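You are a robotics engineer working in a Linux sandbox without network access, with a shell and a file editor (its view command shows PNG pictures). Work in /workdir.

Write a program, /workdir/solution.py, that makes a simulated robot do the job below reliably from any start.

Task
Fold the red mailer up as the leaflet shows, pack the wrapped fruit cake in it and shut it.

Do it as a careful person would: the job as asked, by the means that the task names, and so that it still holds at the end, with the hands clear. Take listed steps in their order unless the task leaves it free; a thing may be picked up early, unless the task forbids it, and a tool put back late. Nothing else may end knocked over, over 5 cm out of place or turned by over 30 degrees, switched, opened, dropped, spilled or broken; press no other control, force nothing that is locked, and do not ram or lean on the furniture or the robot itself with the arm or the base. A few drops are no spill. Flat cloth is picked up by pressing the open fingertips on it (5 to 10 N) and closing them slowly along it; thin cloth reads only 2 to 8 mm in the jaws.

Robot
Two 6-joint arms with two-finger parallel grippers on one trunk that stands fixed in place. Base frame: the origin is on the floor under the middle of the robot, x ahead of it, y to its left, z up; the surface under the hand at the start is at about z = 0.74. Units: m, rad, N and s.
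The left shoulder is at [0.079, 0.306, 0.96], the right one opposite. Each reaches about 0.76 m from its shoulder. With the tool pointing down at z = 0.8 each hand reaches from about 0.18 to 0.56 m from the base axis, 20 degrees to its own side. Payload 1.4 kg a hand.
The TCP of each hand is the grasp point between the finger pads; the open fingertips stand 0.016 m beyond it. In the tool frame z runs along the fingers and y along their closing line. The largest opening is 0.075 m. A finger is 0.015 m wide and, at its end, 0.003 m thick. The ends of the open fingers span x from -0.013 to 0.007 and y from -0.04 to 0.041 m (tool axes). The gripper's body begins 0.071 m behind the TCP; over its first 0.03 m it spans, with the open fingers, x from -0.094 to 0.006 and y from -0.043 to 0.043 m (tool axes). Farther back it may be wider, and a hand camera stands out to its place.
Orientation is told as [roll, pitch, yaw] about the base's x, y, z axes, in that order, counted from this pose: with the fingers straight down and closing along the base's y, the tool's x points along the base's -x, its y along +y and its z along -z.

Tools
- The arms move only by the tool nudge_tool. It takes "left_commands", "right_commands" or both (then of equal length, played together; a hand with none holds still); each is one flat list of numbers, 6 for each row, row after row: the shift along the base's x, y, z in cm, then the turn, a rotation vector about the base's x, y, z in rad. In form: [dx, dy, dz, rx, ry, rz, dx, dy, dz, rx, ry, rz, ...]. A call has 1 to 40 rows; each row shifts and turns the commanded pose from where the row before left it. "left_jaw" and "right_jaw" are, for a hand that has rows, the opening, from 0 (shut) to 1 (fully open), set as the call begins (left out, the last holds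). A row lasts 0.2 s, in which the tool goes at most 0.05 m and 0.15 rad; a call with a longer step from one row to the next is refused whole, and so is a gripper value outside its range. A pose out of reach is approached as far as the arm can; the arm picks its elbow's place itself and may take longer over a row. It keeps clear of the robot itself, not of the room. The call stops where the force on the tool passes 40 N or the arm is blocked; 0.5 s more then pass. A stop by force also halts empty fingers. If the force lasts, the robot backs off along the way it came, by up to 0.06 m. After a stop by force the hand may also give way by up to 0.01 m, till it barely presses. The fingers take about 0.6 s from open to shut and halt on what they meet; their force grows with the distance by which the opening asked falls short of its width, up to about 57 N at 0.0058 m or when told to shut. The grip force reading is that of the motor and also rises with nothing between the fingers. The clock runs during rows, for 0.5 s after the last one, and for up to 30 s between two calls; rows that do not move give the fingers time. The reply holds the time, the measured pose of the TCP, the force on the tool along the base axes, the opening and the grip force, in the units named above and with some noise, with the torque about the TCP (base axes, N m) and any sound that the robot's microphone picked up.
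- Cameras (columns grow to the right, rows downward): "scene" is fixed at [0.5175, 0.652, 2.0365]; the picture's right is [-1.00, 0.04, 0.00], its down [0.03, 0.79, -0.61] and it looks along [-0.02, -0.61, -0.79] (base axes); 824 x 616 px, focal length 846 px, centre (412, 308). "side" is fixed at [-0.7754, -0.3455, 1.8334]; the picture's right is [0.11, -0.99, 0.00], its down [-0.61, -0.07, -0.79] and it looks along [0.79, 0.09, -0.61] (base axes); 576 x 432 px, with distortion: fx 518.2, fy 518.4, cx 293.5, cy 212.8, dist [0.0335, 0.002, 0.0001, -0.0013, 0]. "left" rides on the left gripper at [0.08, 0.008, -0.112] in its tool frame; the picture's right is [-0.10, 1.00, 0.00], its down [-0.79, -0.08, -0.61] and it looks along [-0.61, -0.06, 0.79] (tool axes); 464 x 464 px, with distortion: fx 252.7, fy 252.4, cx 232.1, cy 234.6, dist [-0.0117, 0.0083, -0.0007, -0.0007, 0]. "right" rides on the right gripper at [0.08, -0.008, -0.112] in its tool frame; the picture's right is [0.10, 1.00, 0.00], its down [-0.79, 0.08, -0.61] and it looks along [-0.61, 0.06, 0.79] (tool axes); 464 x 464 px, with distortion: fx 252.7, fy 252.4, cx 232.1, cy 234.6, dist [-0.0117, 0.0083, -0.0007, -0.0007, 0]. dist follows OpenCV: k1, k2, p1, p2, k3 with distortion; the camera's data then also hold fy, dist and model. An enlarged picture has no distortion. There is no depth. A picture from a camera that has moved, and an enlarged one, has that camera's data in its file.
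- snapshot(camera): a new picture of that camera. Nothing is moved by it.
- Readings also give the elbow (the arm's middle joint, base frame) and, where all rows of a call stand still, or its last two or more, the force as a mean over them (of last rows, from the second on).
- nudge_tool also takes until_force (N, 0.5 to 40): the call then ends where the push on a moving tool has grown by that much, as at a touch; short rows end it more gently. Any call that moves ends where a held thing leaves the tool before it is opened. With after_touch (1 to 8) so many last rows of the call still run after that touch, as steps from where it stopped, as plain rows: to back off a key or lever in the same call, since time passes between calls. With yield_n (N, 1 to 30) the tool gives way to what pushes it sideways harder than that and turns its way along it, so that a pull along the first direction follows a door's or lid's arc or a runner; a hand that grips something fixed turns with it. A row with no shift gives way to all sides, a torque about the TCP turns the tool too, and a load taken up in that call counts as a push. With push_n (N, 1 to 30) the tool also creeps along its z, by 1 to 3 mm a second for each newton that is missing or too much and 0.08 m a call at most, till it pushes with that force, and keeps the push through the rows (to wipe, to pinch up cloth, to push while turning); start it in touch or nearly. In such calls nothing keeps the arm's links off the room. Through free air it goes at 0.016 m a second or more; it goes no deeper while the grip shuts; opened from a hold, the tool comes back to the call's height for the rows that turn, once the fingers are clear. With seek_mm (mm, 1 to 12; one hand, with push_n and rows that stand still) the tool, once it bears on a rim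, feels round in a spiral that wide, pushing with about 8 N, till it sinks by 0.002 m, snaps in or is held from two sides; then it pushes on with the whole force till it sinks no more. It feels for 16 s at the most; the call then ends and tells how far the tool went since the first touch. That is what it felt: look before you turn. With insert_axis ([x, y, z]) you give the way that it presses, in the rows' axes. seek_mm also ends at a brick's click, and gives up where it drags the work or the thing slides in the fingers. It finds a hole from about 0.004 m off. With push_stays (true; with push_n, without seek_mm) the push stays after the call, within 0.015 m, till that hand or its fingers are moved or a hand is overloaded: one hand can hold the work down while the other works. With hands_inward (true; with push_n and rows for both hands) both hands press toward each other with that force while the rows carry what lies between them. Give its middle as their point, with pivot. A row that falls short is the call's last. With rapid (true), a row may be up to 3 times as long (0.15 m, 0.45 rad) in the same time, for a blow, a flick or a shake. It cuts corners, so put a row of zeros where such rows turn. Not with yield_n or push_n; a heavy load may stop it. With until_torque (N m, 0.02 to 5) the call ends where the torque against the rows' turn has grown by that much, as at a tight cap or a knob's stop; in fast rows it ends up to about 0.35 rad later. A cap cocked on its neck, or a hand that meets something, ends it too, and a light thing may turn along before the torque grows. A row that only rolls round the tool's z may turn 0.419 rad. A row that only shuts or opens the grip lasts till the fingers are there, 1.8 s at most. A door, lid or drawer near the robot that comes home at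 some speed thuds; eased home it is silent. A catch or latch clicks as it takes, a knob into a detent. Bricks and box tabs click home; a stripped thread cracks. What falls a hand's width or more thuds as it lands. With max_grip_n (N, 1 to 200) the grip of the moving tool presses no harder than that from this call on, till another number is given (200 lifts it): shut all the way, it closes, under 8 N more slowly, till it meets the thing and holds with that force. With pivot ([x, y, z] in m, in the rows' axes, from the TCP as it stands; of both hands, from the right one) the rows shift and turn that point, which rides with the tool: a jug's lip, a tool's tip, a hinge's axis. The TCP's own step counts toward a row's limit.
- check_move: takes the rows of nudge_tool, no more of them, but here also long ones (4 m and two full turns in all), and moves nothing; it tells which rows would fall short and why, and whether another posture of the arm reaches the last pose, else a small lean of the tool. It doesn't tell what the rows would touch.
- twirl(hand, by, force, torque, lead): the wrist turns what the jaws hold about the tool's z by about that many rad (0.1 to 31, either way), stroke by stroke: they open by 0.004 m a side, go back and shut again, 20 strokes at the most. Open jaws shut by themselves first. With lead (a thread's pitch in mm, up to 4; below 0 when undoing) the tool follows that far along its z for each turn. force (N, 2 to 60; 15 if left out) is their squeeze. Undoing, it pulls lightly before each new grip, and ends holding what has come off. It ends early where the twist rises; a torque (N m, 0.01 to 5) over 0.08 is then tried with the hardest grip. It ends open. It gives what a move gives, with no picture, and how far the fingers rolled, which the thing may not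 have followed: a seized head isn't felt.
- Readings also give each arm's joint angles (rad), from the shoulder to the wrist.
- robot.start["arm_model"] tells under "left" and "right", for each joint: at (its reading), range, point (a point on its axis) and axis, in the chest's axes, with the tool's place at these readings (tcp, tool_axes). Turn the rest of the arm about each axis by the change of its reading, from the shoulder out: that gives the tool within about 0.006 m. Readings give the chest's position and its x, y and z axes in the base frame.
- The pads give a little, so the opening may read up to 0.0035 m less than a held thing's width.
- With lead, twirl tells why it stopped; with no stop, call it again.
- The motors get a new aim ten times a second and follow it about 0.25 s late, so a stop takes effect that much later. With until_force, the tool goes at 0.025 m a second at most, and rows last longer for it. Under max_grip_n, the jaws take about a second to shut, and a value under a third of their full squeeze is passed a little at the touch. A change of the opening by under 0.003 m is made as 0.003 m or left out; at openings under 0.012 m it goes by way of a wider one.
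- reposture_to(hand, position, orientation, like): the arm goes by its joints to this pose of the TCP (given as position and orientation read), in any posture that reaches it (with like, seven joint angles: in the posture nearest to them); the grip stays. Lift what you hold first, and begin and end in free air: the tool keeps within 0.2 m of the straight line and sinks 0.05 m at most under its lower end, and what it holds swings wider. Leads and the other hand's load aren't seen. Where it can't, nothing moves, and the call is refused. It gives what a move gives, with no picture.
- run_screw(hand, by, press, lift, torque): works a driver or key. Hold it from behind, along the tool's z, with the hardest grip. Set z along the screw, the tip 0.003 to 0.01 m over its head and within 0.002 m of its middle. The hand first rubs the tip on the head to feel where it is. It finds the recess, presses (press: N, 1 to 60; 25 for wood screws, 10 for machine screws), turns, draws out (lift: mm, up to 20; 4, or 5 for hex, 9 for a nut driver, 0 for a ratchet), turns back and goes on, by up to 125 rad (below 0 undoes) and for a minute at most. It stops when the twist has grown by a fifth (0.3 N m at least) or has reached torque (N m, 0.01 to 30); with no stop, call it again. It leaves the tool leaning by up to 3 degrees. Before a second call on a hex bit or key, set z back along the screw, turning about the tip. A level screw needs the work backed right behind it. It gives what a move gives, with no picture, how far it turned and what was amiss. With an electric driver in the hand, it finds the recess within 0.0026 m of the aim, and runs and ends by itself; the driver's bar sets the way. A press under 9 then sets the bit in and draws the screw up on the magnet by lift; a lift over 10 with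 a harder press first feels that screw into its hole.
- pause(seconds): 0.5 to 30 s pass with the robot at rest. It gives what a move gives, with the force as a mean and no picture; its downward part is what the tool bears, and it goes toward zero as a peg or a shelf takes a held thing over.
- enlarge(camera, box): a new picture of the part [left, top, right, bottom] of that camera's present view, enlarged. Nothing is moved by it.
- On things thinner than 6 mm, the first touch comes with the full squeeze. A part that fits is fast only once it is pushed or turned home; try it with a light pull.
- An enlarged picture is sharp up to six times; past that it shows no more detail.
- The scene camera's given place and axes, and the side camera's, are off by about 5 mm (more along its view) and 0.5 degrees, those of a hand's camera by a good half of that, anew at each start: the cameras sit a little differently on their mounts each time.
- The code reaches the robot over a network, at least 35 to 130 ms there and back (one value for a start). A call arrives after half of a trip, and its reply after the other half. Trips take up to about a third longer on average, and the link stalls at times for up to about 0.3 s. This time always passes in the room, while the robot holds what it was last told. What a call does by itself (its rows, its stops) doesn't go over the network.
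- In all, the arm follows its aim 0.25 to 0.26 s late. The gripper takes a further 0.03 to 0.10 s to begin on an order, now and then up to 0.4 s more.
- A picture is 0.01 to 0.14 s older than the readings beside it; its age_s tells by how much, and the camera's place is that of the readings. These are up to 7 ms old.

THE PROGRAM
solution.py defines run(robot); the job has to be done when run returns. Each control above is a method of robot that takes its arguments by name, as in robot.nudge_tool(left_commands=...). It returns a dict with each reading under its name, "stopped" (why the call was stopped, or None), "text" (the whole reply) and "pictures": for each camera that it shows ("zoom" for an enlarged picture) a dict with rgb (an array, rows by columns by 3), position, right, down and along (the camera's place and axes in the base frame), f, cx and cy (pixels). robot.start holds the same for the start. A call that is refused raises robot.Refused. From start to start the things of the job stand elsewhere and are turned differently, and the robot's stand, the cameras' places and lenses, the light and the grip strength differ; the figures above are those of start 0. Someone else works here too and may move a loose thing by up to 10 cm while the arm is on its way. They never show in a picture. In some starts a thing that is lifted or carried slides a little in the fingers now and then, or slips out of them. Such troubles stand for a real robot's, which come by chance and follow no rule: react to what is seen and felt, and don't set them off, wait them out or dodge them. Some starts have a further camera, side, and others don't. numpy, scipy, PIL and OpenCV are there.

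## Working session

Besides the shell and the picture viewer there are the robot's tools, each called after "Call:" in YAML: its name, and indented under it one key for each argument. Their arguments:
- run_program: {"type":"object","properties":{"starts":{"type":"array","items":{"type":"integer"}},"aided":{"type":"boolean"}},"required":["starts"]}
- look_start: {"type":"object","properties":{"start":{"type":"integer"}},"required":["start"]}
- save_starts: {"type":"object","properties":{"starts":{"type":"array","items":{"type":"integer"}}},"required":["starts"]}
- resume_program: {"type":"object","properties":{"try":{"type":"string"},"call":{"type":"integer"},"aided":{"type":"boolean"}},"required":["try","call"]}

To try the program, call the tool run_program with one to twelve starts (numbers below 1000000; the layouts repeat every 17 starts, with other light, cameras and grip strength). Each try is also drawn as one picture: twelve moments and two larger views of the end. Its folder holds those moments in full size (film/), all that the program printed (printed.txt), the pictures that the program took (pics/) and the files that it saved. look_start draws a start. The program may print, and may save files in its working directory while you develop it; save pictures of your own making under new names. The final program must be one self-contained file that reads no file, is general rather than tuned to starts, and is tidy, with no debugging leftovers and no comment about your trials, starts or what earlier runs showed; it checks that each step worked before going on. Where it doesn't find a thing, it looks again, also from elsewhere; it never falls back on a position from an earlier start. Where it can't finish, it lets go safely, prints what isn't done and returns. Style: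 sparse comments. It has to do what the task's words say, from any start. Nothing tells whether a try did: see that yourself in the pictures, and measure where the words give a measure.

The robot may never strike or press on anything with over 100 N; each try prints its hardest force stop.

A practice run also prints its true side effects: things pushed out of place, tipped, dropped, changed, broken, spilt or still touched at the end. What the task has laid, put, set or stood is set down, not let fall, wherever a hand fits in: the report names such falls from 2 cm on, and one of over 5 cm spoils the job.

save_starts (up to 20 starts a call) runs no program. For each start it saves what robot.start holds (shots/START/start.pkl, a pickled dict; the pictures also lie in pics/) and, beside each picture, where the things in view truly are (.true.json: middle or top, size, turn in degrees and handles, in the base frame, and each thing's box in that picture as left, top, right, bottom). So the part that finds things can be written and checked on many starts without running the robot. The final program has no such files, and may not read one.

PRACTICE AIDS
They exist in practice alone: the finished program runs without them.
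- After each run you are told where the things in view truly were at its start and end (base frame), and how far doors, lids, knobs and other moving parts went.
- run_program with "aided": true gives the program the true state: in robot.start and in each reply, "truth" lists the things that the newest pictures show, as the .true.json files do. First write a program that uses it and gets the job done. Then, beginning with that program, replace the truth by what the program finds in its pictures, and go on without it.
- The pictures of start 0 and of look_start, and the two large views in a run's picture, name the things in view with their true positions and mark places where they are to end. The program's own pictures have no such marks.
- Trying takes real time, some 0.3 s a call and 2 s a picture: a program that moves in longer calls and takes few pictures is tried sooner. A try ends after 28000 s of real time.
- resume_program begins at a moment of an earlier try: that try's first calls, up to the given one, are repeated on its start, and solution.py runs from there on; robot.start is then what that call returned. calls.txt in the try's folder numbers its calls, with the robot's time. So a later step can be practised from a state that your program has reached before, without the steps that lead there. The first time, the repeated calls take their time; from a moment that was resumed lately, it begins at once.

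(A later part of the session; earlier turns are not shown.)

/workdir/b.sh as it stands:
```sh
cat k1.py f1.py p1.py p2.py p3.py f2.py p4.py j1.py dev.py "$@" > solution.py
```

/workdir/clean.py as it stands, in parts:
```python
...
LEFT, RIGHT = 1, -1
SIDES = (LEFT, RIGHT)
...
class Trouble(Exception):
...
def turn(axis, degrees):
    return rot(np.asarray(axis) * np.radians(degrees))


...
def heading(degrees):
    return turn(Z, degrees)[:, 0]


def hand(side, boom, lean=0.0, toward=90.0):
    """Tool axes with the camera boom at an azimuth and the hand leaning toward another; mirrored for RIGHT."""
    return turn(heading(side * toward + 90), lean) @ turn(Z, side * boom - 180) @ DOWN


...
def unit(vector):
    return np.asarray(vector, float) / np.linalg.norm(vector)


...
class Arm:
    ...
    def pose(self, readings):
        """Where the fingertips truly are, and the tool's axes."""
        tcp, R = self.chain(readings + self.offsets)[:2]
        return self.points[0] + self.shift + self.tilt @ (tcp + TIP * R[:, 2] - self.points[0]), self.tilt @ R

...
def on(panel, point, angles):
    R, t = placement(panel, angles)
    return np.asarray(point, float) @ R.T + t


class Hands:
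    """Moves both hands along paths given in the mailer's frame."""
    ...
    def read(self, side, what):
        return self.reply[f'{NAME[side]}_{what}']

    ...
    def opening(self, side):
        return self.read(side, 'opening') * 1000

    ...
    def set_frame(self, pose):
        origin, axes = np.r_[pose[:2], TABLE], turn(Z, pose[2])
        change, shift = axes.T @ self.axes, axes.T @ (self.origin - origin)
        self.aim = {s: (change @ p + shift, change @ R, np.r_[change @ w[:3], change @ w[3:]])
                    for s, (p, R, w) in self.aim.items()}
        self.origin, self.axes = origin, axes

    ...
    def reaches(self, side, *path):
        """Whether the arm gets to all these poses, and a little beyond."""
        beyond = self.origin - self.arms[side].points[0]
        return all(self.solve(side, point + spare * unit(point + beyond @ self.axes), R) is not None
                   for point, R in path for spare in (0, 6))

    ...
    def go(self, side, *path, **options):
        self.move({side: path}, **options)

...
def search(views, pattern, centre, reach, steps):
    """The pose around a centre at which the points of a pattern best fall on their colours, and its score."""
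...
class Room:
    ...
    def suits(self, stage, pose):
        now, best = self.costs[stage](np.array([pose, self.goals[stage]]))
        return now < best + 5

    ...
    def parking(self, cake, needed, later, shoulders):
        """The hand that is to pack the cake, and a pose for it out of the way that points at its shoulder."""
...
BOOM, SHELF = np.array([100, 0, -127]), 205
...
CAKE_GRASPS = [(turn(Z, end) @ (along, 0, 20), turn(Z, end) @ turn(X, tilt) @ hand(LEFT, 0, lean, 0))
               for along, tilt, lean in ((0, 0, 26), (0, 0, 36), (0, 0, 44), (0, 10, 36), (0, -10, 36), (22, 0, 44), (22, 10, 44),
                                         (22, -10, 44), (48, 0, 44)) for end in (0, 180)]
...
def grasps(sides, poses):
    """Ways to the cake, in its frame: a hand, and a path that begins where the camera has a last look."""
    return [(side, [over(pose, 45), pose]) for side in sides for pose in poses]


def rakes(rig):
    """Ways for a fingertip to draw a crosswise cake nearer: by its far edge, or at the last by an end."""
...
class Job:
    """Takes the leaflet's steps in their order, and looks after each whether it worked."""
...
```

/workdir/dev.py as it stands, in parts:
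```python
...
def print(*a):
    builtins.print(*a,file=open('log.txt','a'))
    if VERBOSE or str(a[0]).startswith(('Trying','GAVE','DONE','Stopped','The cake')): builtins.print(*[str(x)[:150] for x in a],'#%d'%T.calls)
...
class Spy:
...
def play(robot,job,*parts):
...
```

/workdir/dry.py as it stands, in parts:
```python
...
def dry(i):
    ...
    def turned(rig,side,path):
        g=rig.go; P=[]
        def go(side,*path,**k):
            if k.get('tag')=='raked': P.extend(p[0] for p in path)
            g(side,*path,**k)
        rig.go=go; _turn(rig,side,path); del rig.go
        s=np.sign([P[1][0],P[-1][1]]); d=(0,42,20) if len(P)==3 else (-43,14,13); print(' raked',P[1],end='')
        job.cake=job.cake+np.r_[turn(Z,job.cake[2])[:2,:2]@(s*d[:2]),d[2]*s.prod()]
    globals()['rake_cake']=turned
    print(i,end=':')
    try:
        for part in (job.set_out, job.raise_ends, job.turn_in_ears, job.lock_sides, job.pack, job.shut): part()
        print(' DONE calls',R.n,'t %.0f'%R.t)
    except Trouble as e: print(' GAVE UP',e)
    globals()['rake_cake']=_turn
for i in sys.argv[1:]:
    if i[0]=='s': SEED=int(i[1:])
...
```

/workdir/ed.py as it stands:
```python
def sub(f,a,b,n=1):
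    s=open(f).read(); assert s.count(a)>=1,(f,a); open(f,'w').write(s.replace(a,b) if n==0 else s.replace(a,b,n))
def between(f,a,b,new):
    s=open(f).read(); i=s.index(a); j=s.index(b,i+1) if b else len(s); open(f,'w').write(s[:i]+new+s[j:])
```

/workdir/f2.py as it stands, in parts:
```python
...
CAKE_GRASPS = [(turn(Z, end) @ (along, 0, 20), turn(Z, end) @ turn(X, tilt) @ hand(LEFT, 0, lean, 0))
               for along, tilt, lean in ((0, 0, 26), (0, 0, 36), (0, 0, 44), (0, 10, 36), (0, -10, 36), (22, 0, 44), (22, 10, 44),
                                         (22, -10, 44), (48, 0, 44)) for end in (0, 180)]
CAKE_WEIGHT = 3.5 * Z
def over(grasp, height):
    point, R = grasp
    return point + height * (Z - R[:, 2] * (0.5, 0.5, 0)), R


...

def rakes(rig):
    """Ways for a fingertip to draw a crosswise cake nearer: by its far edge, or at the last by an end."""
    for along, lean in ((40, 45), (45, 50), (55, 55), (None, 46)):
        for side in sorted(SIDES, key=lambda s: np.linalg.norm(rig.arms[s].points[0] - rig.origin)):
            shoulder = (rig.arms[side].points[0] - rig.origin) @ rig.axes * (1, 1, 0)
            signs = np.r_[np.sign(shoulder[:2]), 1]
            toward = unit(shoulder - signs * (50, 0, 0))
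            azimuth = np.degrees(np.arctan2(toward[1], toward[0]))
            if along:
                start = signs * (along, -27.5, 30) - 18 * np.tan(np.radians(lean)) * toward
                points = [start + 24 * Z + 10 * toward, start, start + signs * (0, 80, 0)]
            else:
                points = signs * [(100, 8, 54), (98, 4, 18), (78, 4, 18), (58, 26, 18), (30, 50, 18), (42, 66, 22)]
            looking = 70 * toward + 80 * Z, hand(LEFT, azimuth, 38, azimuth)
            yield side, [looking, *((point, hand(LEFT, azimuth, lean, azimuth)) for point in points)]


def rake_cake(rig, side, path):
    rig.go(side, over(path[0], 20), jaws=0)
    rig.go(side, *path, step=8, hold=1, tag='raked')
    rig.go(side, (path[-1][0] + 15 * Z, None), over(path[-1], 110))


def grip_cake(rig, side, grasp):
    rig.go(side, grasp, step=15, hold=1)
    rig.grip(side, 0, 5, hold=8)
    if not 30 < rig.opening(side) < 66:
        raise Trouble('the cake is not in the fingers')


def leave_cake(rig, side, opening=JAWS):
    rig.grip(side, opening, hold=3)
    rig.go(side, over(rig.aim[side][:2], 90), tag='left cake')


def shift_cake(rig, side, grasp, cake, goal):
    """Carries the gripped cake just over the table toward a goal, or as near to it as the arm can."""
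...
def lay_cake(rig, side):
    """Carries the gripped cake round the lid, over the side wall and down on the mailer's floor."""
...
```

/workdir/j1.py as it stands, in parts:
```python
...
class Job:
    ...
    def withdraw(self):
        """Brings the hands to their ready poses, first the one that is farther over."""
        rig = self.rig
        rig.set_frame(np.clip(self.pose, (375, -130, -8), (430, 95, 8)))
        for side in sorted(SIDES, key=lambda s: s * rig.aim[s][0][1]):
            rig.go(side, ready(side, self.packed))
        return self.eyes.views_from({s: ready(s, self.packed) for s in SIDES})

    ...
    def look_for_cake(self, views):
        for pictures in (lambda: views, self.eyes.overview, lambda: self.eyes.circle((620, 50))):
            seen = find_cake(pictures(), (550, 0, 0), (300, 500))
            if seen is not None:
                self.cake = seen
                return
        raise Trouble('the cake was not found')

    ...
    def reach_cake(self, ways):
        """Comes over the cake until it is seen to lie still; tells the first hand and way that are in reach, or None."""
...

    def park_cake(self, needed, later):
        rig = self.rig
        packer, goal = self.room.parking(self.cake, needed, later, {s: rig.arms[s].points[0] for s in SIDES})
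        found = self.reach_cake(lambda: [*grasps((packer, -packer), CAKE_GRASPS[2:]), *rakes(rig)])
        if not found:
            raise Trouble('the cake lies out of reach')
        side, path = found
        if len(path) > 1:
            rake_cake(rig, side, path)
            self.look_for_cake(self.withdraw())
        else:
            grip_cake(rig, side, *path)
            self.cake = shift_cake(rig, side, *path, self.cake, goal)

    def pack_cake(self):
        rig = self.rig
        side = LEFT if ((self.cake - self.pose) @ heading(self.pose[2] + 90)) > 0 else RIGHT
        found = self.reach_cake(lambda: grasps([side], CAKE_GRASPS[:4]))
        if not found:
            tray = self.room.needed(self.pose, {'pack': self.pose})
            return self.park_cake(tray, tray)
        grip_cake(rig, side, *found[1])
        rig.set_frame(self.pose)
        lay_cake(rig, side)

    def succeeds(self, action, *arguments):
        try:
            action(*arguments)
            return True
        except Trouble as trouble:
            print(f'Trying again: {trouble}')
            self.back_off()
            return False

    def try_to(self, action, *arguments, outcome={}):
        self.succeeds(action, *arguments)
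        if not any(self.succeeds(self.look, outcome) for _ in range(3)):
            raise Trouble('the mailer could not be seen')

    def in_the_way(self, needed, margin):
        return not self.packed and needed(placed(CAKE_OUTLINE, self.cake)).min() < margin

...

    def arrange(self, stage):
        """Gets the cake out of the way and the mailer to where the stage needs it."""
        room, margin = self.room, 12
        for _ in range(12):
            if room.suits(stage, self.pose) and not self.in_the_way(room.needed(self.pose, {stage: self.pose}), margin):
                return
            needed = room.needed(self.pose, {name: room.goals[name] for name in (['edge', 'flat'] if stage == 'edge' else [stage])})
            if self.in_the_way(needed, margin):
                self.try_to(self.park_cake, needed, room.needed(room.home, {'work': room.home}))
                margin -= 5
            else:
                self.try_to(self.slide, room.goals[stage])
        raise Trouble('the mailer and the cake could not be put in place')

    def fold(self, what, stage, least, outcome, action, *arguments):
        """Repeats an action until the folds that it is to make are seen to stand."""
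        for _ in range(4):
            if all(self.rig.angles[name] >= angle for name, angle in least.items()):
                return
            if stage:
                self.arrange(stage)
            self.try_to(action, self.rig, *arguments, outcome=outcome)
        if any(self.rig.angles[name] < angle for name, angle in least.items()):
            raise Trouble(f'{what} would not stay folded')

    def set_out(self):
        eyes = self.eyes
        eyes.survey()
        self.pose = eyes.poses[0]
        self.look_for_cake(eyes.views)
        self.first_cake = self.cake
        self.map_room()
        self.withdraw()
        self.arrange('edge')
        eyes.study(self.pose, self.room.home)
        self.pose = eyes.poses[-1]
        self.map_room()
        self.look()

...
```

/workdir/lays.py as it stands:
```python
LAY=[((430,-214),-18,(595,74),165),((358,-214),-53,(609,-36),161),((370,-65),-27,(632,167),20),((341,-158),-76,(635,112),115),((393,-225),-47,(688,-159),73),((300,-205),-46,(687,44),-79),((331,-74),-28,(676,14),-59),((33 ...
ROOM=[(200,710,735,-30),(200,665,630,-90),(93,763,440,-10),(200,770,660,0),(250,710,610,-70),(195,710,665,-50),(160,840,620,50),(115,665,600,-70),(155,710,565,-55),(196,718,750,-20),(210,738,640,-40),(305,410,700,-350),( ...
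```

```bash
cd /workdir && cat > t42.py <<'E'
exec(open('off.py').read())
from lays import *
st=pickle.load(open('shots/14/start.pkl','rb'))
class R: start=st
rig=Hands(R,st)
# radial reach
for lean in (44,48,52,55,58,62,70):
    o=[]
    for z in (20,26,32):
        d=max(d for d in range(560,800,2) if rig.reaches(LEFT,((79+d,306,z),hand(LEFT,180,lean,180))))
        Rr=hand(LEFT,180,lean,180); o.append('%d (boom %.0f)'%(d,z+(Rr@BOOM)[2]))
    print(lean,*o)
rng=np.random.default_rng(0)
tot=0
for i,(_,_,c,yaw) in enumerate(LAY):
    n=0;kinds=[0,0,0]; bad=[]
    for k in range(40):
        a=k*9; r=rng.uniform(55,100); p=np.r_[np.array(c)+r*heading(a)[:2],yaw+rng.uniform(-8,8)]
        rig.set_frame(p)
        f=next(((s,path) for s,path in [*grasps(SIDES,CAKE_GRASPS[2:]),*rakes(rig)] if rig.reaches(s,*path)),None)
        kinds[2 if f is None else int(len(f[1])>2)]+=1
        if f is None:
            sh=min((rig.arms[s].points[0][:2] for s in SIDES),key=lambda q:np.linalg.norm(q-p[:2])); v=p[:2]-sh
            bad.append('%d/%d'%(np.linalg.norm(v),abs((p[2]-np.degrees(np.arctan2(v[1],v[0]))+90)%180-90)))
    tot+=kinds[2]; print(i,c,yaw,kinds,*bad)
print(tot/40/17)
E
python3 t42.py; grep -h "cake" runs/08[01]_*/log.txt | head -5
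```

```text
44 654 (boom 42) 654 (boom 48) 654 (boom 54)
48 670 (boom 31) 670 (boom 37) 670 (boom 43)
52 684 (boom 19) 684 (boom 25) 684 (boom 31)
55 692 (boom 11) 694 (boom 17) 694 (boom 23)
58 702 (boom 2) 702 (boom 8) 702 (boom 14)
62 712 (boom -9) 712 (boom -3) 714 (boom 3)
70 730 (boom -31) 730 (boom -25) 730 (boom -19)
0 (595, 74) 165 [40, 0, 0]
1 (609, -36) 161 [37, 3, 0]
2 (632, 167) 20 [40, 0, 0]
3 (635, 112) 115 [34, 6, 0]
4 (688, -159) 73 [19, 15, 6] 722/61 738/54 729/56 727/51 716/59 721/57
5 (687, 44) -79 [14, 13, 13] 736/51 728/67 731/52 722/55 720/60 703/81 716/71 729/83 735/70 752/72 735/52 768/58 743/61
6 (676, 14) -59 [22, 7, 11] 744/35 745/39 742/35 731/40 723/38 708/73 718/81 725/85 744/84 760/84 761/34
7 (541, 62) 173 [40, 0, 0]
8 (610, 103) -93 [21, 19, 0]
9 (607, 118) -55 [40, 0, 0]
10 (666, 137) 6 [36, 2, 2] 718/21 722/27
11 (615, 187) 133 [40, 0, 0]
12 (694, 6) -96 [9, 17, 14] 779/73 776/73 744/72 739/69 744/69 731/81 718/73 707/80 722/65 733/65 753/64 749/58 755/62 780/61
13 (561, 253) -61 [40, 0, 0]
14 (745, 204) -23 [23, 1, 16] 767/14 761/12 769/14 766/20 736/13 736/16 743/18 728/29 737/16 750/11 751/3 738/11 749/9 779/16 784/18 768/20
15 (598, 229) 130 [40, 0, 0]
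16 (535, 40) -85 [40, 0, 0]
0.0911764705882353
   cake [602 237 -50][-0.1 2.3 0.4]
> park_cake #30 t50
   cake [601 234 -50][-0.9 -0.4 0.1]
   shifted l[24 61 33] e[-1 0 1] F[-3 -3 -3] w55.0 box[134 -332 6]/0 cake[24 61 -135]/0
   left cake l[7 44 108] e[0 1 -2] F[3 2 0] w75.0 cake[24 58 -135]/0
```

```bash
cd /workdir && cat > t43.py <<'E'
import pickle,glob,numpy as np,re
from lays import *
np.set_printoptions(precision=0,suppress=True)
seen={}
for f in sorted(glob.glob('runs/*/log.pkl')):
    n=int(re.search(r'start(\d+)',f)[1])
    try: st,log,marks=pickle.load(open(f,'rb'))
    except Exception as e: continue
    if not isinstance(log,list) or not log or not isinstance(log[0],dict) or 'cake' not in log[0]: continue
    c0=np.array(LAY[n%17][2]); pts=[(l['call'],l['cake'],l['box']) for l in log if l.get('cake') is not None]
    if not pts or pts[0][0]>40: continue
    ch=[(b[0],a[1],b[1]) for a,b in zip(pts,pts[1:]) if np.linalg.norm((a[1]-b[1])[:2])>30]
    d=lambda p:min(np.hypot(p[0]-79,p[1]-s*306) for s in (1,-1))
    print(f[5:-8],'last call',pts[-1][0],*['#%d %s->%s d%d->%d'%(k,a,b,d(a),d(b)) for k,a,b in ch[:2]])
E
python3 t43.py
```

```text
067_start2 last call 25
068_start2 last call 382 #41 [632. 167.  20.]->[648. 291.  -1.] d570->569 #337 [664. 291.  -1.]->[650. 112.  10.] d585->603
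074_start11 last call 43 #39 [615. 187. 133.]->[ 560.  332. -176.] d549->481
074_start14 last call 513
074_start5 last call 147 #33 [687.  44. -79.]->[681.   3. -66.] d662->673
076_start0 last call 230 #39 [595.  74. 165.]->[650. 226. 173.] d565->576
076_start11 last call 484 #39 [615. 187. 133.]->[ 551.  331. -176.] d549->472 #432 [ 551.  331. -176.]->[630.  91. 161.] d472->591
076_start12 last call 211 #31 [694.   6. -96.]->[677. -24. -79.] d684->661 #44 [677. -24. -79.]->[638. -39. -52.] d661->619
076_start4 last call 216 #33 [ 688. -159.   73.]->[ 642. -136.   45.] d626->588
076_start5 last call 535 #69 [686.  43. -79.]->[638.  24. -50.] d661->626 #113 [638.  24. -50.]->[667. 205.  -8.] d626->596
076_start7 last call 159
077_start11 last call 75 #44 [615. 187. 133.]->[ 560.  332. -176.] d549->481
077_start13 last call 75 #44 [561. 253. -61.]->[672. 211.  -8.] d484->600
077_start4 last call 79 #43 [ 688. -159.   73.]->[ 644. -136.   45.] d626->590 #71 [ 644. -136.   45.]->[585.  32.   2.] d590->575
077_start9 last call 75 #44 [607. 118. -55.]->[666. 133. -15.] d560->611
078_start0 last call 618 #44 [595.  74. 165.]->[648. 225. 173.] d565->574 #479 [648. 225. 173.]->[400. -55.  91.] d574->407
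078_start11 last call 616 #44 [615. 187. 133.]->[ 480.  330. -176.] d549->401 #430 [ 480.  330. -176.]->[625.  90. 160.] d401->587
078_start12 last call 749 #41 [694.   6. -96.]->[673. -27. -81.] d684->656 #68 [673. -27. -81.]->[654.   6. -97.] d656->648
078_start13 last call 693 #44 [561. 253. -61.]->[663. 211.  -8.] d484->591 #91 [663. 220. -14.]->[629. 362.   7.] d590->552
078_start4 last call 702 #43 [ 688. -159.   73.]->[ 644. -136.   45.] d626->590 #71 [ 644. -136.   45.]->[585.  29.   2.] d590->576
078_start7 last call 325 #98 [541.  62. 173.]->[ 654. -234. -173.] d522->579
079_start1 last call 684 #44 [609. -36. 161.]->[639. 149. 166.] d594->581
079_start10 last call 613 #44 [666. 137.   6.]->[647. 198. -10.] d610->578 #474 [647. 198. -10.]->[411. -43. -87.] d578->423
079_start3 last call 956 #34 [635. 112. 115.]->[667.  25. 115.] d588->651 #72 [667.  38. 117.]->[ 608. -125.  151.] d646->559
079_start6 last call 624 #41 [676.  14. -59.]->[639. -21. -31.] d664->628 #71 [639. -21. -31.]->[632. 210.  -9.] d628->561
079_start8 last call 613 #44 [610. 103. -93.]->[647. 203. -12.] d568->577 #474 [647. 203. -12.]->[403.  12. -89.] d577->437
079_start9 last call 622 #44 [607. 118. -55.]->[668. 133. -15.] d560->613 #483 [668. 133. -15.]->[414. -48. -86.] d613->422
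080_start15 last call 613 #44 [598. 229. 130.]->[657. 248. 175.] d524->580 #474 [657. 248. 175.]->[403.  29.  89.] d580->426
080_start16 last call 665 #44 [535.  40. -85.]->[652. 186. -11.] d527->585 #489 [652. 186. -11.]->[610. 245. -11.] d585->534
080_start18 last call 613 #44 [609. -36. 161.]->[639. 151. 167.] d594->581 #474 [639. 151. 167.]->[386. -67.  94.] d581->389
080_start20 last call 635 #432 [647. 129. 164.]->[672. 237. 174.] d594->597 #496 [672. 237. 174.]->[387. -60.  84.] d597->394
080_start24 last call 650 #46 [541.  62. 173.]->[ 675. -226. -172.] d522->601 #511 [ 677. -226. -173.]->[405. -49. -89.] d603->415
080_start28 last call 657 #44 [615. 187. 133.]->[644. 271. 178.] d549->566 #518 [644. 271. 178.]->[409.   8.  96.] d566->444
081_start103 last call 30
081_start120 last call 30
081_start35 last call 30
081_start52 last call 30
081_start69 last call 30
081_start86 last call 30
```

```bash
cd /workdir && python3 - <<'E'
from ed import *
sub('f2.py',"""               for along, tilt, lean in ((0, 0, 26), (0, 0, 36), (0, 0, 44), (0, 10, 36), (0, -10, 36), (22, 0, 44), (22, 10, 44),
                                         (22, -10, 44), (48, 0, 44)) for end in (0, 180)]""",
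"""               for along, tilt, lean in ((0, 0, 26), (0, 0, 36), (0, 0, 44), (0, 10, 36), (0, -10, 36),
                                         (22, 0, 44), (22, 10, 44), (22, -10, 44)) for end in (0, 180)]""")
between('f2.py','def rakes(rig):','def rake_cake(','''def bearings(rig):
    """For each hand, the nearer first: the quadrant of its shoulder in the cake's frame, the way to it, and a pose to look from."""
    for side in sorted(SIDES, key=lambda s: np.linalg.norm(rig.arms[s].points[0] - rig.origin)):
        shoulder = (rig.arms[side].points[0] - rig.origin) @ rig.axes * (1, 1, 0)
        signs = np.r_[np.sign(shoulder[:2]), 1]
        toward = unit(shoulder - signs * (50, 0, 0))
        yield side, signs, toward, (70 * toward + 80 * Z, leaning(toward, 38))


def leaning(toward, lean):
    azimuth = np.degrees(np.arctan2(toward[1], toward[0]))
    return hand(LEFT, azimuth, lean, azimuth)


def draws(rig):
    """Ways to grip a far cake by its near end, askew if need be, and to draw it nearer."""
    for along, lean, skew in ((48, 44, 0), (52, 50, 0), (52, 50, 18), (58, 55, 0), (55, 55, 18)):
        for side, signs, toward, looking in bearings(rig):
            point, R = signs * (along, -skew / 9, lean / 2), leaning(signs * heading(skew), lean)
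            yield side, [looking, (point, R), (point + 85 * toward + 4 * Z, R)]


def draw_cake(rig, side, path):
    rig.go(side, over(path[0], 35))
    grip_cake(rig, side, path[0])
    rig.go(side, path[1], step=8, hold=1, carrying=True, tag='drawn')
    leave_cake(rig, side)


def rakes(rig):
    """Ways for a fingertip to rake a crosswise cake nearer: by its far edge, or at the last by an end."""
    for along, lean in ((40, 45), (45, 50), (55, 55), (None, 46), (None, 55)):
        for side, signs, toward, looking in bearings(rig):
            if along:
                start = signs * (along, -27.5, 30) - 18 * np.tan(np.radians(lean)) * toward
                points = [start + 24 * Z + 10 * toward, start, start + signs * (0, 80, 0)]
            else:
                points = signs * [(100, 8, 36), (98, 4, 0), (78, 4, 0), (58, 26, 0), (30, 50, 0), (42, 66, 4)] + (lean - 28) * Z
            yield side, [looking, *((point, leaning(toward, lean)) for point in points)]


''')
sub('f2.py',"if not 30 < rig.opening(side) < 66:","if not 30 < rig.opening(side) < 68:")
between('j1.py','    def park_cake(self, needed, later):','    def succeeds(','''    def park_cake(self, needed, later):
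        rig = self.rig
        packer, goal = self.room.parking(self.cake, needed, later, {s: rig.arms[s].points[0] for s in SIDES})
        if found := self.reach_cake(lambda: grasps((packer, -packer), CAKE_GRASPS[2:])):
            side, (grasp,) = found
            grip_cake(rig, side, grasp)
            self.cake = shift_cake(rig, side, grasp, self.cake, goal)
            return
        for ways, fetch in ((draws, draw_cake), (rakes, rake_cake)):
            if found := self.reach_cake(lambda: ways(rig)):
                fetch(rig, *found)
                return self.look_for_cake(self.withdraw())
        raise Trouble('the cake lies out of reach')

    def packing_grasps(self, pose):
        side = LEFT if (self.cake - pose) @ heading(pose[2] + 90) > 0 else RIGHT
        return grasps([side], CAKE_GRASPS[:4])

    def pack_cake(self):
        rig = self.rig
        found = self.reach_cake(lambda: self.packing_grasps(self.pose))
        if not found:
            tray = self.room.needed(self.pose, {'pack': self.pose})
            return self.park_cake(tray, tray)
        side, (grasp,) = found
        grip_cake(rig, side, grasp)
        rig.set_frame(self.pose)
        lay_cake(rig, side)

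''')
between('j1.py','    def arrange(self, stage):','    def fold(self','''    def ground(self, stage):
        """Clearance from the ground that is needed for a stage, and from that needed later on."""
        room, stages = self.room, ['edge', 'flat'] if stage == 'edge' else [stage]
        return room.needed(self.pose, {name: room.goals[name] for name in stages}), room.needed(room.home, {'work': room.home})

    def arrange(self, stage):
        """Gets the cake out of the way and the mailer to where the stage needs it."""
        room, margin = self.room, 12
        for _ in range(12):
            if room.suits(stage, self.pose) and not self.in_the_way(room.needed(self.pose, {stage: self.pose}), margin):
                return
            needed, later = self.ground(stage)
            if self.in_the_way(needed, margin):
                self.try_to(self.park_cake, needed, later)
                margin -= 5
            else:
                self.try_to(self.slide, room.goals[stage])
        raise Trouble('the mailer and the cake could not be put in place')

    def fetch_cake(self):
        """Brings a far cake within reach while no lid stands before it."""
        for _ in range(5):
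            self.rig.set_frame(self.cake)
            if any(self.rig.reaches(side, *path) for side, path in self.packing_grasps(self.room.home)):
                return
            self.try_to(self.park_cake, *self.ground('edge'))

''')
sub('j1.py',"""        self.arrange('edge')
        eyes.study""","""        self.arrange('edge')
        self.fetch_cake()
        eyes.study""")
E
cat > t42.py <<'E'
exec(open('off.py').read())
from lays import *
st=pickle.load(open('shots/14/start.pkl','rb'))
class R: start=st
rig=Hands(R,st)
rng=np.random.default_rng(0)
tot=0
def way(p):
    rig.set_frame(p)
    for k,ways in enumerate((grasps(SIDES,CAKE_GRASPS[2:]),draws(rig),rakes(rig))):
        for j,(s,path) in enumerate(ways):
            if rig.reaches(s,*path): return k,j
    return 3,0
for i,(_,_,c,yaw) in enumerate(LAY):
    n=0;kinds=[0,0,0,0]; bad=[]
    for k in range(40):
        a=k*9; r=rng.uniform(55,100); p=np.r_[np.array(c)+r*heading(a)[:2],yaw+rng.uniform(-8,8)]
        f=way(p)[0]; kinds[f]+=1
        if f==3:
            sh=min((rig.arms[s].points[0][:2] for s in SIDES),key=lambda q:np.linalg.norm(q-p[:2])); v=p[:2]-sh
            bad.append('%d/%d'%(np.linalg.norm(v),abs((p[2]-np.degrees(np.arctan2(v[1],v[0]))+90)%180-90)))
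    tot+=kinds[3]; print(i,c,yaw,way(np.r_[c,yaw]),kinds,*bad)
print(tot/40/17, way(np.array([791,169,-24.])))
E
python3 t42.py
```

```text
0 (595, 74) 165 (0, 0) [40, 0, 0, 0]
1 (609, -36) 161 (0, 2) [36, 4, 0, 0]
2 (632, 167) 20 (0, 1) [40, 0, 0, 0]
3 (635, 112) 115 (0, 2) [34, 6, 0, 0]
4 (688, -159) 73 (1, 4) [19, 6, 9, 6] 722/61 738/54 729/56 727/51 716/59 721/57
5 (687, 44) -79 (1, 8) [14, 6, 8, 12] 736/51 728/67 731/52 722/55 720/60 716/71 729/83 735/70 752/72 735/52 768/58 743/61
6 (676, 14) -59 (0, 13) [21, 4, 5, 10] 744/35 745/39 742/35 731/40 723/38 718/81 725/85 744/84 760/84 761/34
7 (541, 62) 173 (0, 0) [40, 0, 0, 0]
8 (610, 103) -93 (0, 7) [21, 4, 15, 0]
9 (607, 118) -55 (0, 1) [40, 0, 0, 0]
10 (666, 137) 6 (0, 1) [34, 4, 0, 2] 718/21 722/27
11 (615, 187) 133 (0, 0) [40, 0, 0, 0]
12 (694, 6) -96 (2, 6) [9, 6, 12, 13] 779/73 776/73 744/72 739/69 744/69 731/81 718/73 722/65 733/65 753/64 749/58 755/62 780/61
13 (561, 253) -61 (0, 1) [40, 0, 0, 0]
14 (745, 204) -23 (0, 13) [21, 2, 0, 17] 767/14 761/12 769/14 766/20 736/13 736/16 743/18 728/29 714/11 737/16 750/11 751/3 738/11 749/9 779/16 784/18 768/20
15 (598, 229) 130 (0, 0) [40, 0, 0, 0]
16 (535, 40) -85 (0, 1) [40, 0, 0, 0]
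0.08823529411764706 (3, 0)
```

```bash
cd /workdir && python3 - <<'E'
from ed import *
sub('f2.py',"""        toward = unit(shoulder - signs * (50, 0, 0))
        yield side, signs, toward, (70 * toward + 80 * Z, leaning(toward, 38))""","""        toward, back = unit(shoulder - signs * (50, 0, 0)), max(np.linalg.norm(shoulder) - 615, 70)
        yield side, signs, toward, (back * toward + (55 + back / 3) * Z, leaning(toward, 38))""")
E
python3 t42.py
```

```text
0 (595, 74) 165 (0, 0) [40, 0, 0, 0]
1 (609, -36) 161 (0, 2) [36, 4, 0, 0]
2 (632, 167) 20 (0, 1) [40, 0, 0, 0]
3 (635, 112) 115 (0, 2) [34, 6, 0, 0]
4 (688, -159) 73 (1, 4) [19, 6, 15, 0]
5 (687, 44) -79 (1, 8) [14, 6, 18, 2] 752/72 768/58
6 (676, 14) -59 (0, 13) [21, 13, 5, 1] 760/84
7 (541, 62) 173 (0, 0) [40, 0, 0, 0]
8 (610, 103) -93 (0, 7) [21, 5, 14, 0]
9 (607, 118) -55 (0, 1) [40, 0, 0, 0]
10 (666, 137) 6 (0, 1) [34, 6, 0, 0]
11 (615, 187) 133 (0, 0) [40, 0, 0, 0]
12 (694, 6) -96 (2, 6) [9, 6, 17, 8] 779/73 776/73 744/72 744/69 731/81 753/64 755/62 780/61
13 (561, 253) -61 (0, 1) [40, 0, 0, 0]
14 (745, 204) -23 (0, 13) [21, 13, 0, 6] 767/14 769/14 766/20 779/16 784/18 768/20
15 (598, 229) 130 (0, 0) [40, 0, 0, 0]
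16 (535, 40) -85 (0, 1) [40, 0, 0, 0]
0.024999999999999998 (1, 4)
```

```bash
cd /workdir && python3 - <<'E'
from ed import *
sub('dry.py',"    globals()['rake_cake']=turned\n","""    globals()['rake_cake']=turned
    _draw=draw_cake
    def drawn(rig,side,path):
        _draw(rig,side,path); print(' drawn',path[0][0],end=''); job.cake=job.cake+np.r_[(turn(Z,job.cake[2])@(path[1][0]-path[0][0]))[:2],0]
    globals()['draw_cake']=drawn
""")
sub('dry.py',"    globals()['rake_cake']=_turn\n","    globals()['rake_cake']=_turn; globals()['draw_cake']=_draw\n")
E
(python3 dry.py 0 1 2 3 4 5 6 7 8 > /tmp/d1.txt 2>&1 &) ; python3 dry.py 9 10 11 12 13 14 15 16 > /tmp/d2.txt 2>&1; sleep 20; cat /tmp/d1.txt /tmp/d2.txt | cut -c1-250
```

```text
0: cake [656. 134. 164.] box [371. -69. -28.] box [395. -54.   0.] cake [656. 134. 164.] DONE calls 417 t 982
1: cake [656. 134. 164.] box [371. -69. -28.] box [395. -54.   0.] cake [656. 134. 164.] DONE calls 417 t 983
2: cake [656. 270.  -3.] box [374.  84. -26.] box [395.  54.   2.] cake [656. 270.  -3.] DONE calls 417 t 984
3: cake [656. 134. 164.] box [371. -69. -28.] box [395. -54.   0.] cake [656. 134. 164.] DONE calls 417 t 982
4: drawn [-52.  -2.  25.] cake [ 604. -172.   73.] cake [590.  38.  10.] cake [680. 182. -11.] box [ 371. -141.  -28.] box [ 416. -102.    0.] cake [680. 182. -11.] DONE calls 452 t 1053
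5: drawn [-55.   2.  28.] cake [606.  71. -79.] cake [656. 142. -15.] box [377. -57. -26.] box [395. -48.   0.] cake [656. 142. -15.] DONE calls 436 t 1016
6: cake [664. 198. -10.] box [374. -12. -26.] box [395.   0.   0.] cake [664. 198. -10.] DONE calls 417 t 979
7: cake [656. 166. 167.] box [360.   6. -42.] box [371.  51. -28.] box [392. -24.   0.] cake [656. 166. 167.] DONE calls 433 t 1013
8: cake [656. 198. -10.] box [371.  -6. -28.] box [392.   0.   0.] cake [656. 198. -10.] DONE calls 417 t 981
9: cake [664. 198. -10.] box [377. -60. -26.] box [395. -51.   0.] cake [664. 198. -10.] DONE calls 417 t 982
10: box [377. -81. -26.] box [398. -66.   0.] cake [666. 137.   6.] DONE calls 401 t 948
11: cake [656. 198. 170.] box [404.   0.   0.] cake [656. 198. 170.] DONE calls 402 t 954
12: raked [-98.  -4.  18.] cake [676. -35. -83.] raked [50. 53. 30.] cake [ 634.  -40. -103.] cake [ 616. -282. -178.] box [371.  42. -28.] box [404.  72.  -2.] cake [ 616. -282. -178.] DONE calls 448 t 1044
13: cake [664. 278.  -2.] box [371.  87. -28.] box [392.  18.   0.] cake [664. 278.  -2.] DONE calls 417 t 984
14: box [371.   6. -28.] cake [664. 262.  -4.] box [425.  66.  -6.] cake [680. 174. -11.] cake [680. 174. -11.] DONE calls 433 t 1015
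15: cake [664. 254. 176.] box [371.  87. -28.] box [392.  33.   0.] cake [664. 254. 176.] DONE calls 417 t 984
16: cake [656. 198. -10.] box [374.  72. -26.] box [392.   0.   0.] cake [656. 198. -10.] DONE calls 417 t 985
```

```bash
cd /workdir && cat > x5.py <<'E'


def run(robot):
    job = Job(Spy(robot))
    job.eyes.study = lambda *a: (_ for _ in ()).throw(SystemExit)
    play(robot, job, job.set_out)
E
sh b.sh x5.py
```

```text
(no output)
```

Call:
run_program:
  starts: [31,4,5,30]
  aided: true

```text
start 31: the program ran to its end; ended at 117 s after 75 calls; force stops 0; side effects: none; picture: runs/083_start31/film.png
truly, at the start (base frame, m): red mailer middle [0.388, -0.013, 0.741], turned -112.0 degrees; wrapped fruit cake middle [0.745, 0.204, 0.759], turned -23.0 degrees; red mailer inside top [0.391, -0.015, 0.743], turned -112.0 degrees; red mailer right outer wall middle [0.334, -0.143, 0.741], turned to 0.0 degrees (shut 90.0, open 0.0); red mailer right wall top middle [0.321, -0.175, 0.741], turned to 0.0 degrees (shut 90.0, open 0.0); red mailer left front ear middle [0.353, 0.144, 0.741], turned to -0.0 degrees (shut 90.0, open 0.0); red mailer right front ear middle [0.252, -0.101, 0.741], turned to -0.0 degrees (shut 90.0, open 0.0); red mailer right inner wall middle [0.308, -0.207, 0.741], turned to 0.0 degrees (shut 90.0, open 0.0); red mailer right back ear middle [0.422, -0.171, 0.741], turned to 0.0 degrees (shut 90.0, open 0.0); red mailer left wall top middle [0.454, 0.149, 0.741], turned to 0.0 degrees (shut 90.0, open 0.0); red mailer left inner wall middle [0.467, 0.18, 0.741], turned to 0.0 degrees (shut 90.0, open 0.0); red mailer left outer wall middle [0.441, 0.116, 0.741], turned to 0.0 degrees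 (shut 90.0, open 0.0); red mailer front wall middle [0.302, 0.022, 0.741], turned to 0.0 degrees (shut 90.0, open 0.0); red mailer back wall middle [0.474, -0.049, 0.741], turned to -0.0 degrees (shut 90.0, open 0.0); red mailer right lid wing middle [0.513, -0.195, 0.741], turned to 0.0 degrees (shut 90.0, open 0.0); red mailer left back ear middle [0.523, 0.074, 0.741], turned to 0.0 degrees (shut 90.0, open 0.0)
truly, at the end (base frame, m): red mailer middle [0.386, 0.01, 0.742], turned -116.0 degrees; wrapped fruit cake middle [0.71, 0.28, 0.759], turned -2.0 degrees; red mailer inside top [0.389, 0.008, 0.743], turned -116.0 degrees; red mailer right back ear middle [0.411, -0.149, 0.742], turned to 0.1 degrees (shut 90.0, open 0.0); red mailer left wall top middle [0.461, 0.168, 0.742], turned to -0.1 degrees (shut 90.0, open 0.0); red mailer left inner wall middle [0.476, 0.199, 0.742], turned to 0.1 degrees (shut 90.0, open 0.0); red mailer left outer wall middle [0.446, 0.136, 0.742], turned to -0.0 degrees (shut 90.0, open 0.0); red mailer right wall top middle [0.31, -0.147, 0.742], turned to 0.0 degrees (shut 90.0, open 0.0); red mailer right outer wall middle [0.325, -0.116, 0.742], turned to 0.0 degrees (shut 90.0, open 0.0); red mailer left front ear middle [0.36, 0.169, 0.742], turned to -0.0 degrees (shut 90.0, open 0.0); red mailer right inner wall middle [0.295, -0.178, 0.742], turned to 0.0 degrees (shut 90.0, open 0.0); red mailer right lid wing middle [0.501, -0.179, 0.742], turned to -0.0 degrees (shut 90.0, open 0.0); red mailer left back ear middle [0.526, 0.09, 0.742], turned to 0.0 degrees (shut 90.0, open 0.0); red mailer back wall middle [0.47, -0.03, 0.742], turned to -0.0 degrees (shut 90.0, open 0.0); red mailer right front ear middle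 [0.246, -0.07, 0.742], turned to 0.0 degrees (shut 90.0, open 0.0); red mailer front wall middle [0.302, 0.05, 0.742], turned to 0.0 degrees (shut 90.0, open 0.0)
truly, parts that move: red mailer right outer wall turns from 90 (shut) to 0 (open) degrees: 0 at the start, 0 to 0 on the way, 0 at the end; red mailer right wall top turns from 90 (shut) to 0 (open) degrees: 0 at the start, 0 to 0 on the way, 0 at the end; red mailer left front ear turns from 90 (shut) to 0 (open) degrees: -0 at the start, -0 to -0 on the way, -0 at the end; red mailer right front ear turns from 90 (shut) to 0 (open) degrees: -0 at the start, -0 to -0 on the way, 0 at the end; red mailer right inner wall turns from 90 (shut) to 0 (open) degrees: 0 at the start, 0 to 0 on the way, 0 at the end; red mailer right back ear turns from 90 (shut) to 0 (open) degrees: 0 at the start, 0 to 0.1 on the way, 0.1 at the end; red mailer left wall top turns from 90 (shut) to 0 (open) degrees: 0 at the start, -0.1 to 0 on the way, -0.1 at the end; red mailer left inner wall turns from 90 (shut) to 0 (open) degrees: 0 at the start, 0 to 0.1 on the way, 0.1 at the end

start 4: the program ran to its end; ended at 420 s after 256 calls; force stops 0; side effects: none; picture: runs/083_start4/film.png
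truly, at the start (base frame, m): red mailer middle [0.393, -0.225, 0.741], turned -137.0 degrees; wrapped fruit cake middle [0.688, -0.159, 0.759], turned 73.0 degrees; red mailer inside top [0.395, -0.228, 0.743], turned -137.0 degrees; red mailer right back ear middle [0.358, -0.383, 0.741], turned to 0.0 degrees (shut 90.0, open 0.0); red mailer right outer wall middle [0.29, -0.321, 0.741], turned to 0.0 degrees (shut 90.0, open 0.0); red mailer right wall top middle [0.265, -0.344, 0.741], turned to 0.0 degrees (shut 90.0, open 0.0); red mailer back wall middle [0.456, -0.294, 0.741], turned to -0.0 degrees (shut 90.0, open 0.0); red mailer right inner wall middle [0.239, -0.368, 0.741], turned to 0.0 degrees (shut 90.0, open 0.0); red mailer right front ear middle [0.233, -0.248, 0.741], turned to -0.0 degrees (shut 90.0, open 0.0); red mailer right lid wing middle [0.431, -0.443, 0.741], turned to 0.0 degrees (shut 90.0, open 0.0); red mailer front wall middle [0.33, -0.157, 0.741], turned to 0.0 degrees (shut 90.0, open 0.0); red mailer lid middle [0.518, -0.36, 0.741], turned to -0.0 degrees (shut 90.0, open 0.0); red mailer left back ear middle [0.552, -0.202, 0.741], turned to 0.0 degrees (shut 90.0, open 0.0); red mailer left outer wall middle [0.495, -0.13, 0.741], turned to 0.0 degrees (shut 90.0, open 0.0); red mailer tuck flap middle [0.578, -0.425, 0.741], turned to -0.0 degrees (shut 90.0, open 0.0); red mailer left lid wing middle [0.607, -0.279, 0.741], turned to 0.0 degrees (shut 90.0, open 0.0)
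truly, at the end (base frame, m): red mailer middle [0.377, -0.148, 0.742], turned -119.0 degrees; wrapped fruit cake middle [0.602, 0.069, 0.759], turned -4.0 degrees; red mailer inside top [0.381, -0.15, 0.743], turned -119.0 degrees; red mailer right back ear middle [0.394, -0.308, 0.742], turned to 0.3 degrees (shut 90.0, open 0.0); red mailer left inner wall middle [0.478, 0.036, 0.742], turned to 0.1 degrees (shut 90.0, open 0.0); red mailer left wall top middle [0.461, 0.006, 0.742], turned to -0.1 degrees (shut 90.0, open 0.0); red mailer left front ear middle [0.36, 0.012, 0.742], turned to 0.0 degrees (shut 90.0, open 0.0); red mailer right outer wall middle [0.31, -0.271, 0.742], turned to 0.1 degrees (shut 90.0, open 0.0); red mailer right wall top middle [0.294, -0.301, 0.742], turned to -0.0 degrees (shut 90.0, open 0.0); red mailer left outer wall middle [0.445, -0.025, 0.742], turned to 0.0 degrees (shut 90.0, open 0.0); red mailer right inner wall middle [0.277, -0.331, 0.742], turned to -0.0 degrees (shut 90.0, open 0.0); red mailer right lid wing middle [0.482, -0.342, 0.742], turned to 0.0 degrees (shut 90.0, open 0.0); red mailer back wall middle [0.459, -0.192, 0.742], turned to -0.0 degrees (shut 90.0, open 0.0); red mailer left back ear middle [0.521, -0.076, 0.742], turned to 0.1 degrees (shut 90.0, open 0.0); red mailer right front ear middle [0.234, -0.22, 0.742], turned to 0.1 degrees (shut 90.0, open 0.0); red mailer lid middle [0.539, -0.236, 0.742], turned to 0.0 degrees (shut 90.0, open 0.0)
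truly, parts that move: red mailer right back ear turns from 90 (shut) to 0 (open) degrees: 0 at the start, -0.1 to 0.3 on the way, 0.3 at the end; red mailer right outer wall turns from 90 (shut) to 0 (open) degrees: 0 at the start, 0 to 0.1 on the way, 0.1 at the end; red mailer right wall top turns from 90 (shut) to 0 (open) degrees: 0 at the start, 0 to 0 on the way, -0 at the end; red mailer back wall turns from 90 (shut) to 0 (open) degrees: -0 at the start, -0.1 to -0 on the way, -0 at the end; red mailer right inner wall turns from 90 (shut) to 0 (open) degrees: 0 at the start, 0 to 0 on the way, -0 at the end; red mailer right front ear turns from 90 (shut) to 0 (open) degrees: -0 at the start, -0 to 0.1 on the way, 0.1 at the end; red mailer right lid wing turns from 90 (shut) to 0 (open) degrees: 0 at the start, 0 to 0.2 on the way, 0 at the end; red mailer front wall turns from 90 (shut) to 0 (open) degrees: 0 at the start, 0 to 0.1 on the way, 0.1 at the end
Trying again: stopped in row 3 (right hand): the held thing left the tool; the commanded pose is now the measured one #40
Trying again: stopped in row 4 (right hand): the held thing left the tool; the commanded pose is now the measured one #66
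Trying again: stopped in row 3 (right hand): the held thing left the tool; the commanded pose is now the measured one #92
Trying again: stopped in row 4 (right hand): the held thing left the tool; the commanded pose is now the measured one #118
Trying again: stopped in row 3 (right hand): the held thing left the tool; the commanded pose is now the measured one #144
Trying again: stopped in row 3 (right hand): the held thing left the tool; the commanded pose is now the measured one #170

start 5: the program ran to its end; ended at 207 s after 132 calls; force stops 0; side effects: none; picture: runs/083_start5/film.png
truly, at the start (base frame, m): red mailer middle [0.3, -0.205, 0.741], turned -136.0 degrees; wrapped fruit cake middle [0.687, 0.044, 0.759], turned -79.0 degrees; red mailer inside top [0.303, -0.208, 0.743], turned -136.0 degrees; red mailer right outer wall middle [0.199, -0.302, 0.741], turned to 0.0 degrees (shut 90.0, open 0.0); red mailer right back ear middle [0.268, -0.363, 0.741], turned to 0.0 degrees (shut 90.0, open 0.0); red mailer back wall middle [0.365, -0.273, 0.741], turned to -0.0 degrees (shut 90.0, open 0.0); red mailer right wall top middle [0.174, -0.326, 0.741], turned to 0.0 degrees (shut 90.0, open 0.0); red mailer right front ear middle [0.141, -0.23, 0.741], turned to -0.0 degrees (shut 90.0, open 0.0); red mailer right inner wall middle [0.149, -0.349, 0.741], turned to 0.0 degrees (shut 90.0, open 0.0); red mailer front wall middle [0.236, -0.138, 0.741], turned to 0.0 degrees (shut 90.0, open 0.0); red mailer right lid wing middle [0.341, -0.422, 0.741], turned to 0.0 degrees (shut 90.0, open 0.0); red mailer lid middle [0.428, -0.339, 0.741], turned to -0.0 degrees (shut 90.0, open 0.0); red mailer left back ear middle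 [0.46, -0.18, 0.741], turned to 0.0 degrees (shut 90.0, open 0.0); red mailer left outer wall middle [0.402, -0.109, 0.741], turned to 0.0 degrees (shut 90.0, open 0.0); red mailer left front ear middle [0.333, -0.047, 0.741], turned to -0.0 degrees (shut 90.0, open 0.0); red mailer left lid wing middle [0.516, -0.256, 0.741], turned to 0.0 degrees (shut 90.0, open 0.0)
truly, at the end (base frame, m): red mailer middle [0.354, -0.1, 0.742], turned -116.0 degrees; wrapped fruit cake middle [0.658, 0.114, 0.759], turned -17.0 degrees; red mailer inside top [0.357, -0.101, 0.743], turned -116.0 degrees; red mailer right back ear middle [0.377, -0.259, 0.742], turned to 0.3 degrees (shut 90.0, open 0.0); red mailer left inner wall middle [0.446, 0.088, 0.742], turned to -0.1 degrees (shut 90.0, open 0.0); red mailer left wall top middle [0.431, 0.057, 0.742], turned to 0.0 degrees (shut 90.0, open 0.0); red mailer right outer wall middle [0.292, -0.225, 0.742], turned to 0.0 degrees (shut 90.0, open 0.0); red mailer left outer wall middle [0.416, 0.026, 0.742], turned to 0.0 degrees (shut 90.0, open 0.0); red mailer right wall top middle [0.276, -0.256, 0.742], turned to 0.0 degrees (shut 90.0, open 0.0); red mailer right inner wall middle [0.261, -0.287, 0.742], turned to 0.0 degrees (shut 90.0, open 0.0); red mailer left front ear middle [0.33, 0.06, 0.742], turned to 0.0 degrees (shut 90.0, open 0.0); red mailer right lid wing middle [0.467, -0.29, 0.742], turned to 0.3 degrees (shut 90.0, open 0.0); red mailer back wall middle [0.437, -0.141, 0.742], turned to -0.0 degrees (shut 90.0, open 0.0); red mailer left back ear middle [0.495, -0.022, 0.742], turned to 0.0 degrees (shut 90.0, open 0.0); red mailer right front ear middle [0.213, -0.178, 0.742], turned to 0.2 degrees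 (shut 90.0, open 0.0); red mailer lid middle [0.519, -0.181, 0.742], turned to 0.0 degrees (shut 90.0, open 0.0)
truly, parts that move: red mailer right outer wall turns from 90 (shut) to 0 (open) degrees: 0 at the start, 0 to 0 on the way, 0 at the end; red mailer right back ear turns from 90 (shut) to 0 (open) degrees: 0 at the start, 0 to 0.3 on the way, 0.3 at the end; red mailer back wall turns from 90 (shut) to 0 (open) degrees: -0 at the start, -0 to -0 on the way, -0 at the end; red mailer right wall top turns from 90 (shut) to 0 (open) degrees: 0 at the start, 0 to 0 on the way, 0 at the end; red mailer right front ear turns from 90 (shut) to 0 (open) degrees: -0 at the start, -0 to 0.2 on the way, 0.2 at the end; red mailer right inner wall turns from 90 (shut) to 0 (open) degrees: 0 at the start, 0 to 0 on the way, 0 at the end; red mailer front wall turns from 90 (shut) to 0 (open) degrees: 0 at the start, 0 to 0.1 on the way, 0.1 at the end; red mailer right lid wing turns from 90 (shut) to 0 (open) degrees: 0 at the start, 0 to 0.3 on the way, 0.3 at the end
Trying again: stopped in row 4 (left hand): the held thing left the tool; the commanded pose is now the measured one #38

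start 30: the program ran to its end; ended at 189 s after 119 calls; force stops 0; side effects: none; picture: runs/083_start30/film.png
truly, at the start (base frame, m): red mailer middle [0.45, -0.054, 0.741], turned -165.0 degrees; wrapped fruit cake middle [0.561, 0.253, 0.759], turned -61.0 degrees; red mailer inside top [0.451, -0.057, 0.743], turned -165.0 degrees; leaflet middle [0.385, -0.599, 0.873], turned -144.0 degrees; red mailer right lid wing middle [0.383, -0.264, 0.741], turned to 0.0 degrees (shut 90.0, open 0.0); red mailer tuck flap middle [0.522, -0.316, 0.741], turned to -0.0 degrees (shut 90.0, open 0.0); red mailer lid middle [0.499, -0.232, 0.741], turned to -0.0 degrees (shut 90.0, open 0.0); red mailer right back ear middle [0.347, -0.177, 0.741], turned to 0.0 degrees (shut 90.0, open 0.0); scrap tray middle [0.679, -0.714, 0.755], turned 45.0 degrees
truly, at the end (base frame, m): red mailer middle [0.377, 0.065, 0.742], turned -122.0 degrees; wrapped fruit cake middle [0.607, 0.32, 0.759], turned 3.0 degrees; red mailer inside top [0.381, 0.063, 0.743], turned -122.0 degrees; red mailer right back ear middle [0.384, -0.096, 0.742], turned to 0.3 degrees (shut 90.0, open 0.0); red mailer left wall top middle [0.471, 0.213, 0.742], turned to -0.1 degrees (shut 90.0, open 0.0); red mailer left front ear middle [0.371, 0.226, 0.742], turned to 0.1 degrees (shut 90.0, open 0.0); red mailer left inner wall middle [0.489, 0.242, 0.742], turned to 0.1 degrees (shut 90.0, open 0.0); red mailer left outer wall middle [0.452, 0.184, 0.742], turned to 0.0 degrees (shut 90.0, open 0.0); red mailer right wall top middle [0.284, -0.082, 0.742], turned to 0.0 degrees (shut 90.0, open 0.0); red mailer right outer wall middle [0.303, -0.053, 0.742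], turned to 0.0 degrees (shut 90.0, open 0.0); red mailer right inner wall middle [0.266, -0.111, 0.742], turned to 0.0 degrees (shut 90.0, open 0.0); red mailer right lid wing middle [0.47, -0.136, 0.742], turned to 0.0 degrees (shut 90.0, open 0.0); red mailer left back ear middle [0.526, 0.128, 0.742], turned to 0.0 degrees (shut 90.0, open 0.0); red mailer back wall middle [0.456, 0.016, 0.741], turned to 0.0 degrees (shut 90.0, open 0.0); red mailer right front ear middle [0.229, 0.002, 0.742], turned to 0.2 degrees (shut 90.0, open 0.0); red mailer front wall middle [0.299, 0.115, 0.742], turned to 0.3 degrees (shut 90.0, open 0.0)
truly, parts that move: red mailer right lid wing turns from 90 (shut) to 0 (open) degrees: 0 at the start, 0 to 0.3 on the way, 0 at the end; red mailer tuck flap turns from 90 (shut) to 0 (open) degrees: -0 at the start, -0 to 0.4 on the way, 0.4 at the end; red mailer lid turns from 90 (shut) to 0 (open) degrees: -0 at the start, -0 to -0 on the way, 0 at the end; red mailer right back ear turns from 90 (shut) to 0 (open) degrees: 0 at the start, 0 to 0.3 on the way, 0.3 at the end; red mailer right outer wall turns from 90 (shut) to 0 (open) degrees: 0 at the start, 0 to 0 on the way, 0 at the end; red mailer right wall top turns from 90 (shut) to 0 (open) degrees: 0 at the start, 0 to 0 on the way, 0 at the end; red mailer right inner wall turns from 90 (shut) to 0 (open) degrees: 0 at the start, 0 to 0 on the way, 0 at the end; red mailer back wall turns from 90 (shut) to 0 (open) degrees: -0 at the start, -0 to -0 on the way, 0 at the end
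```

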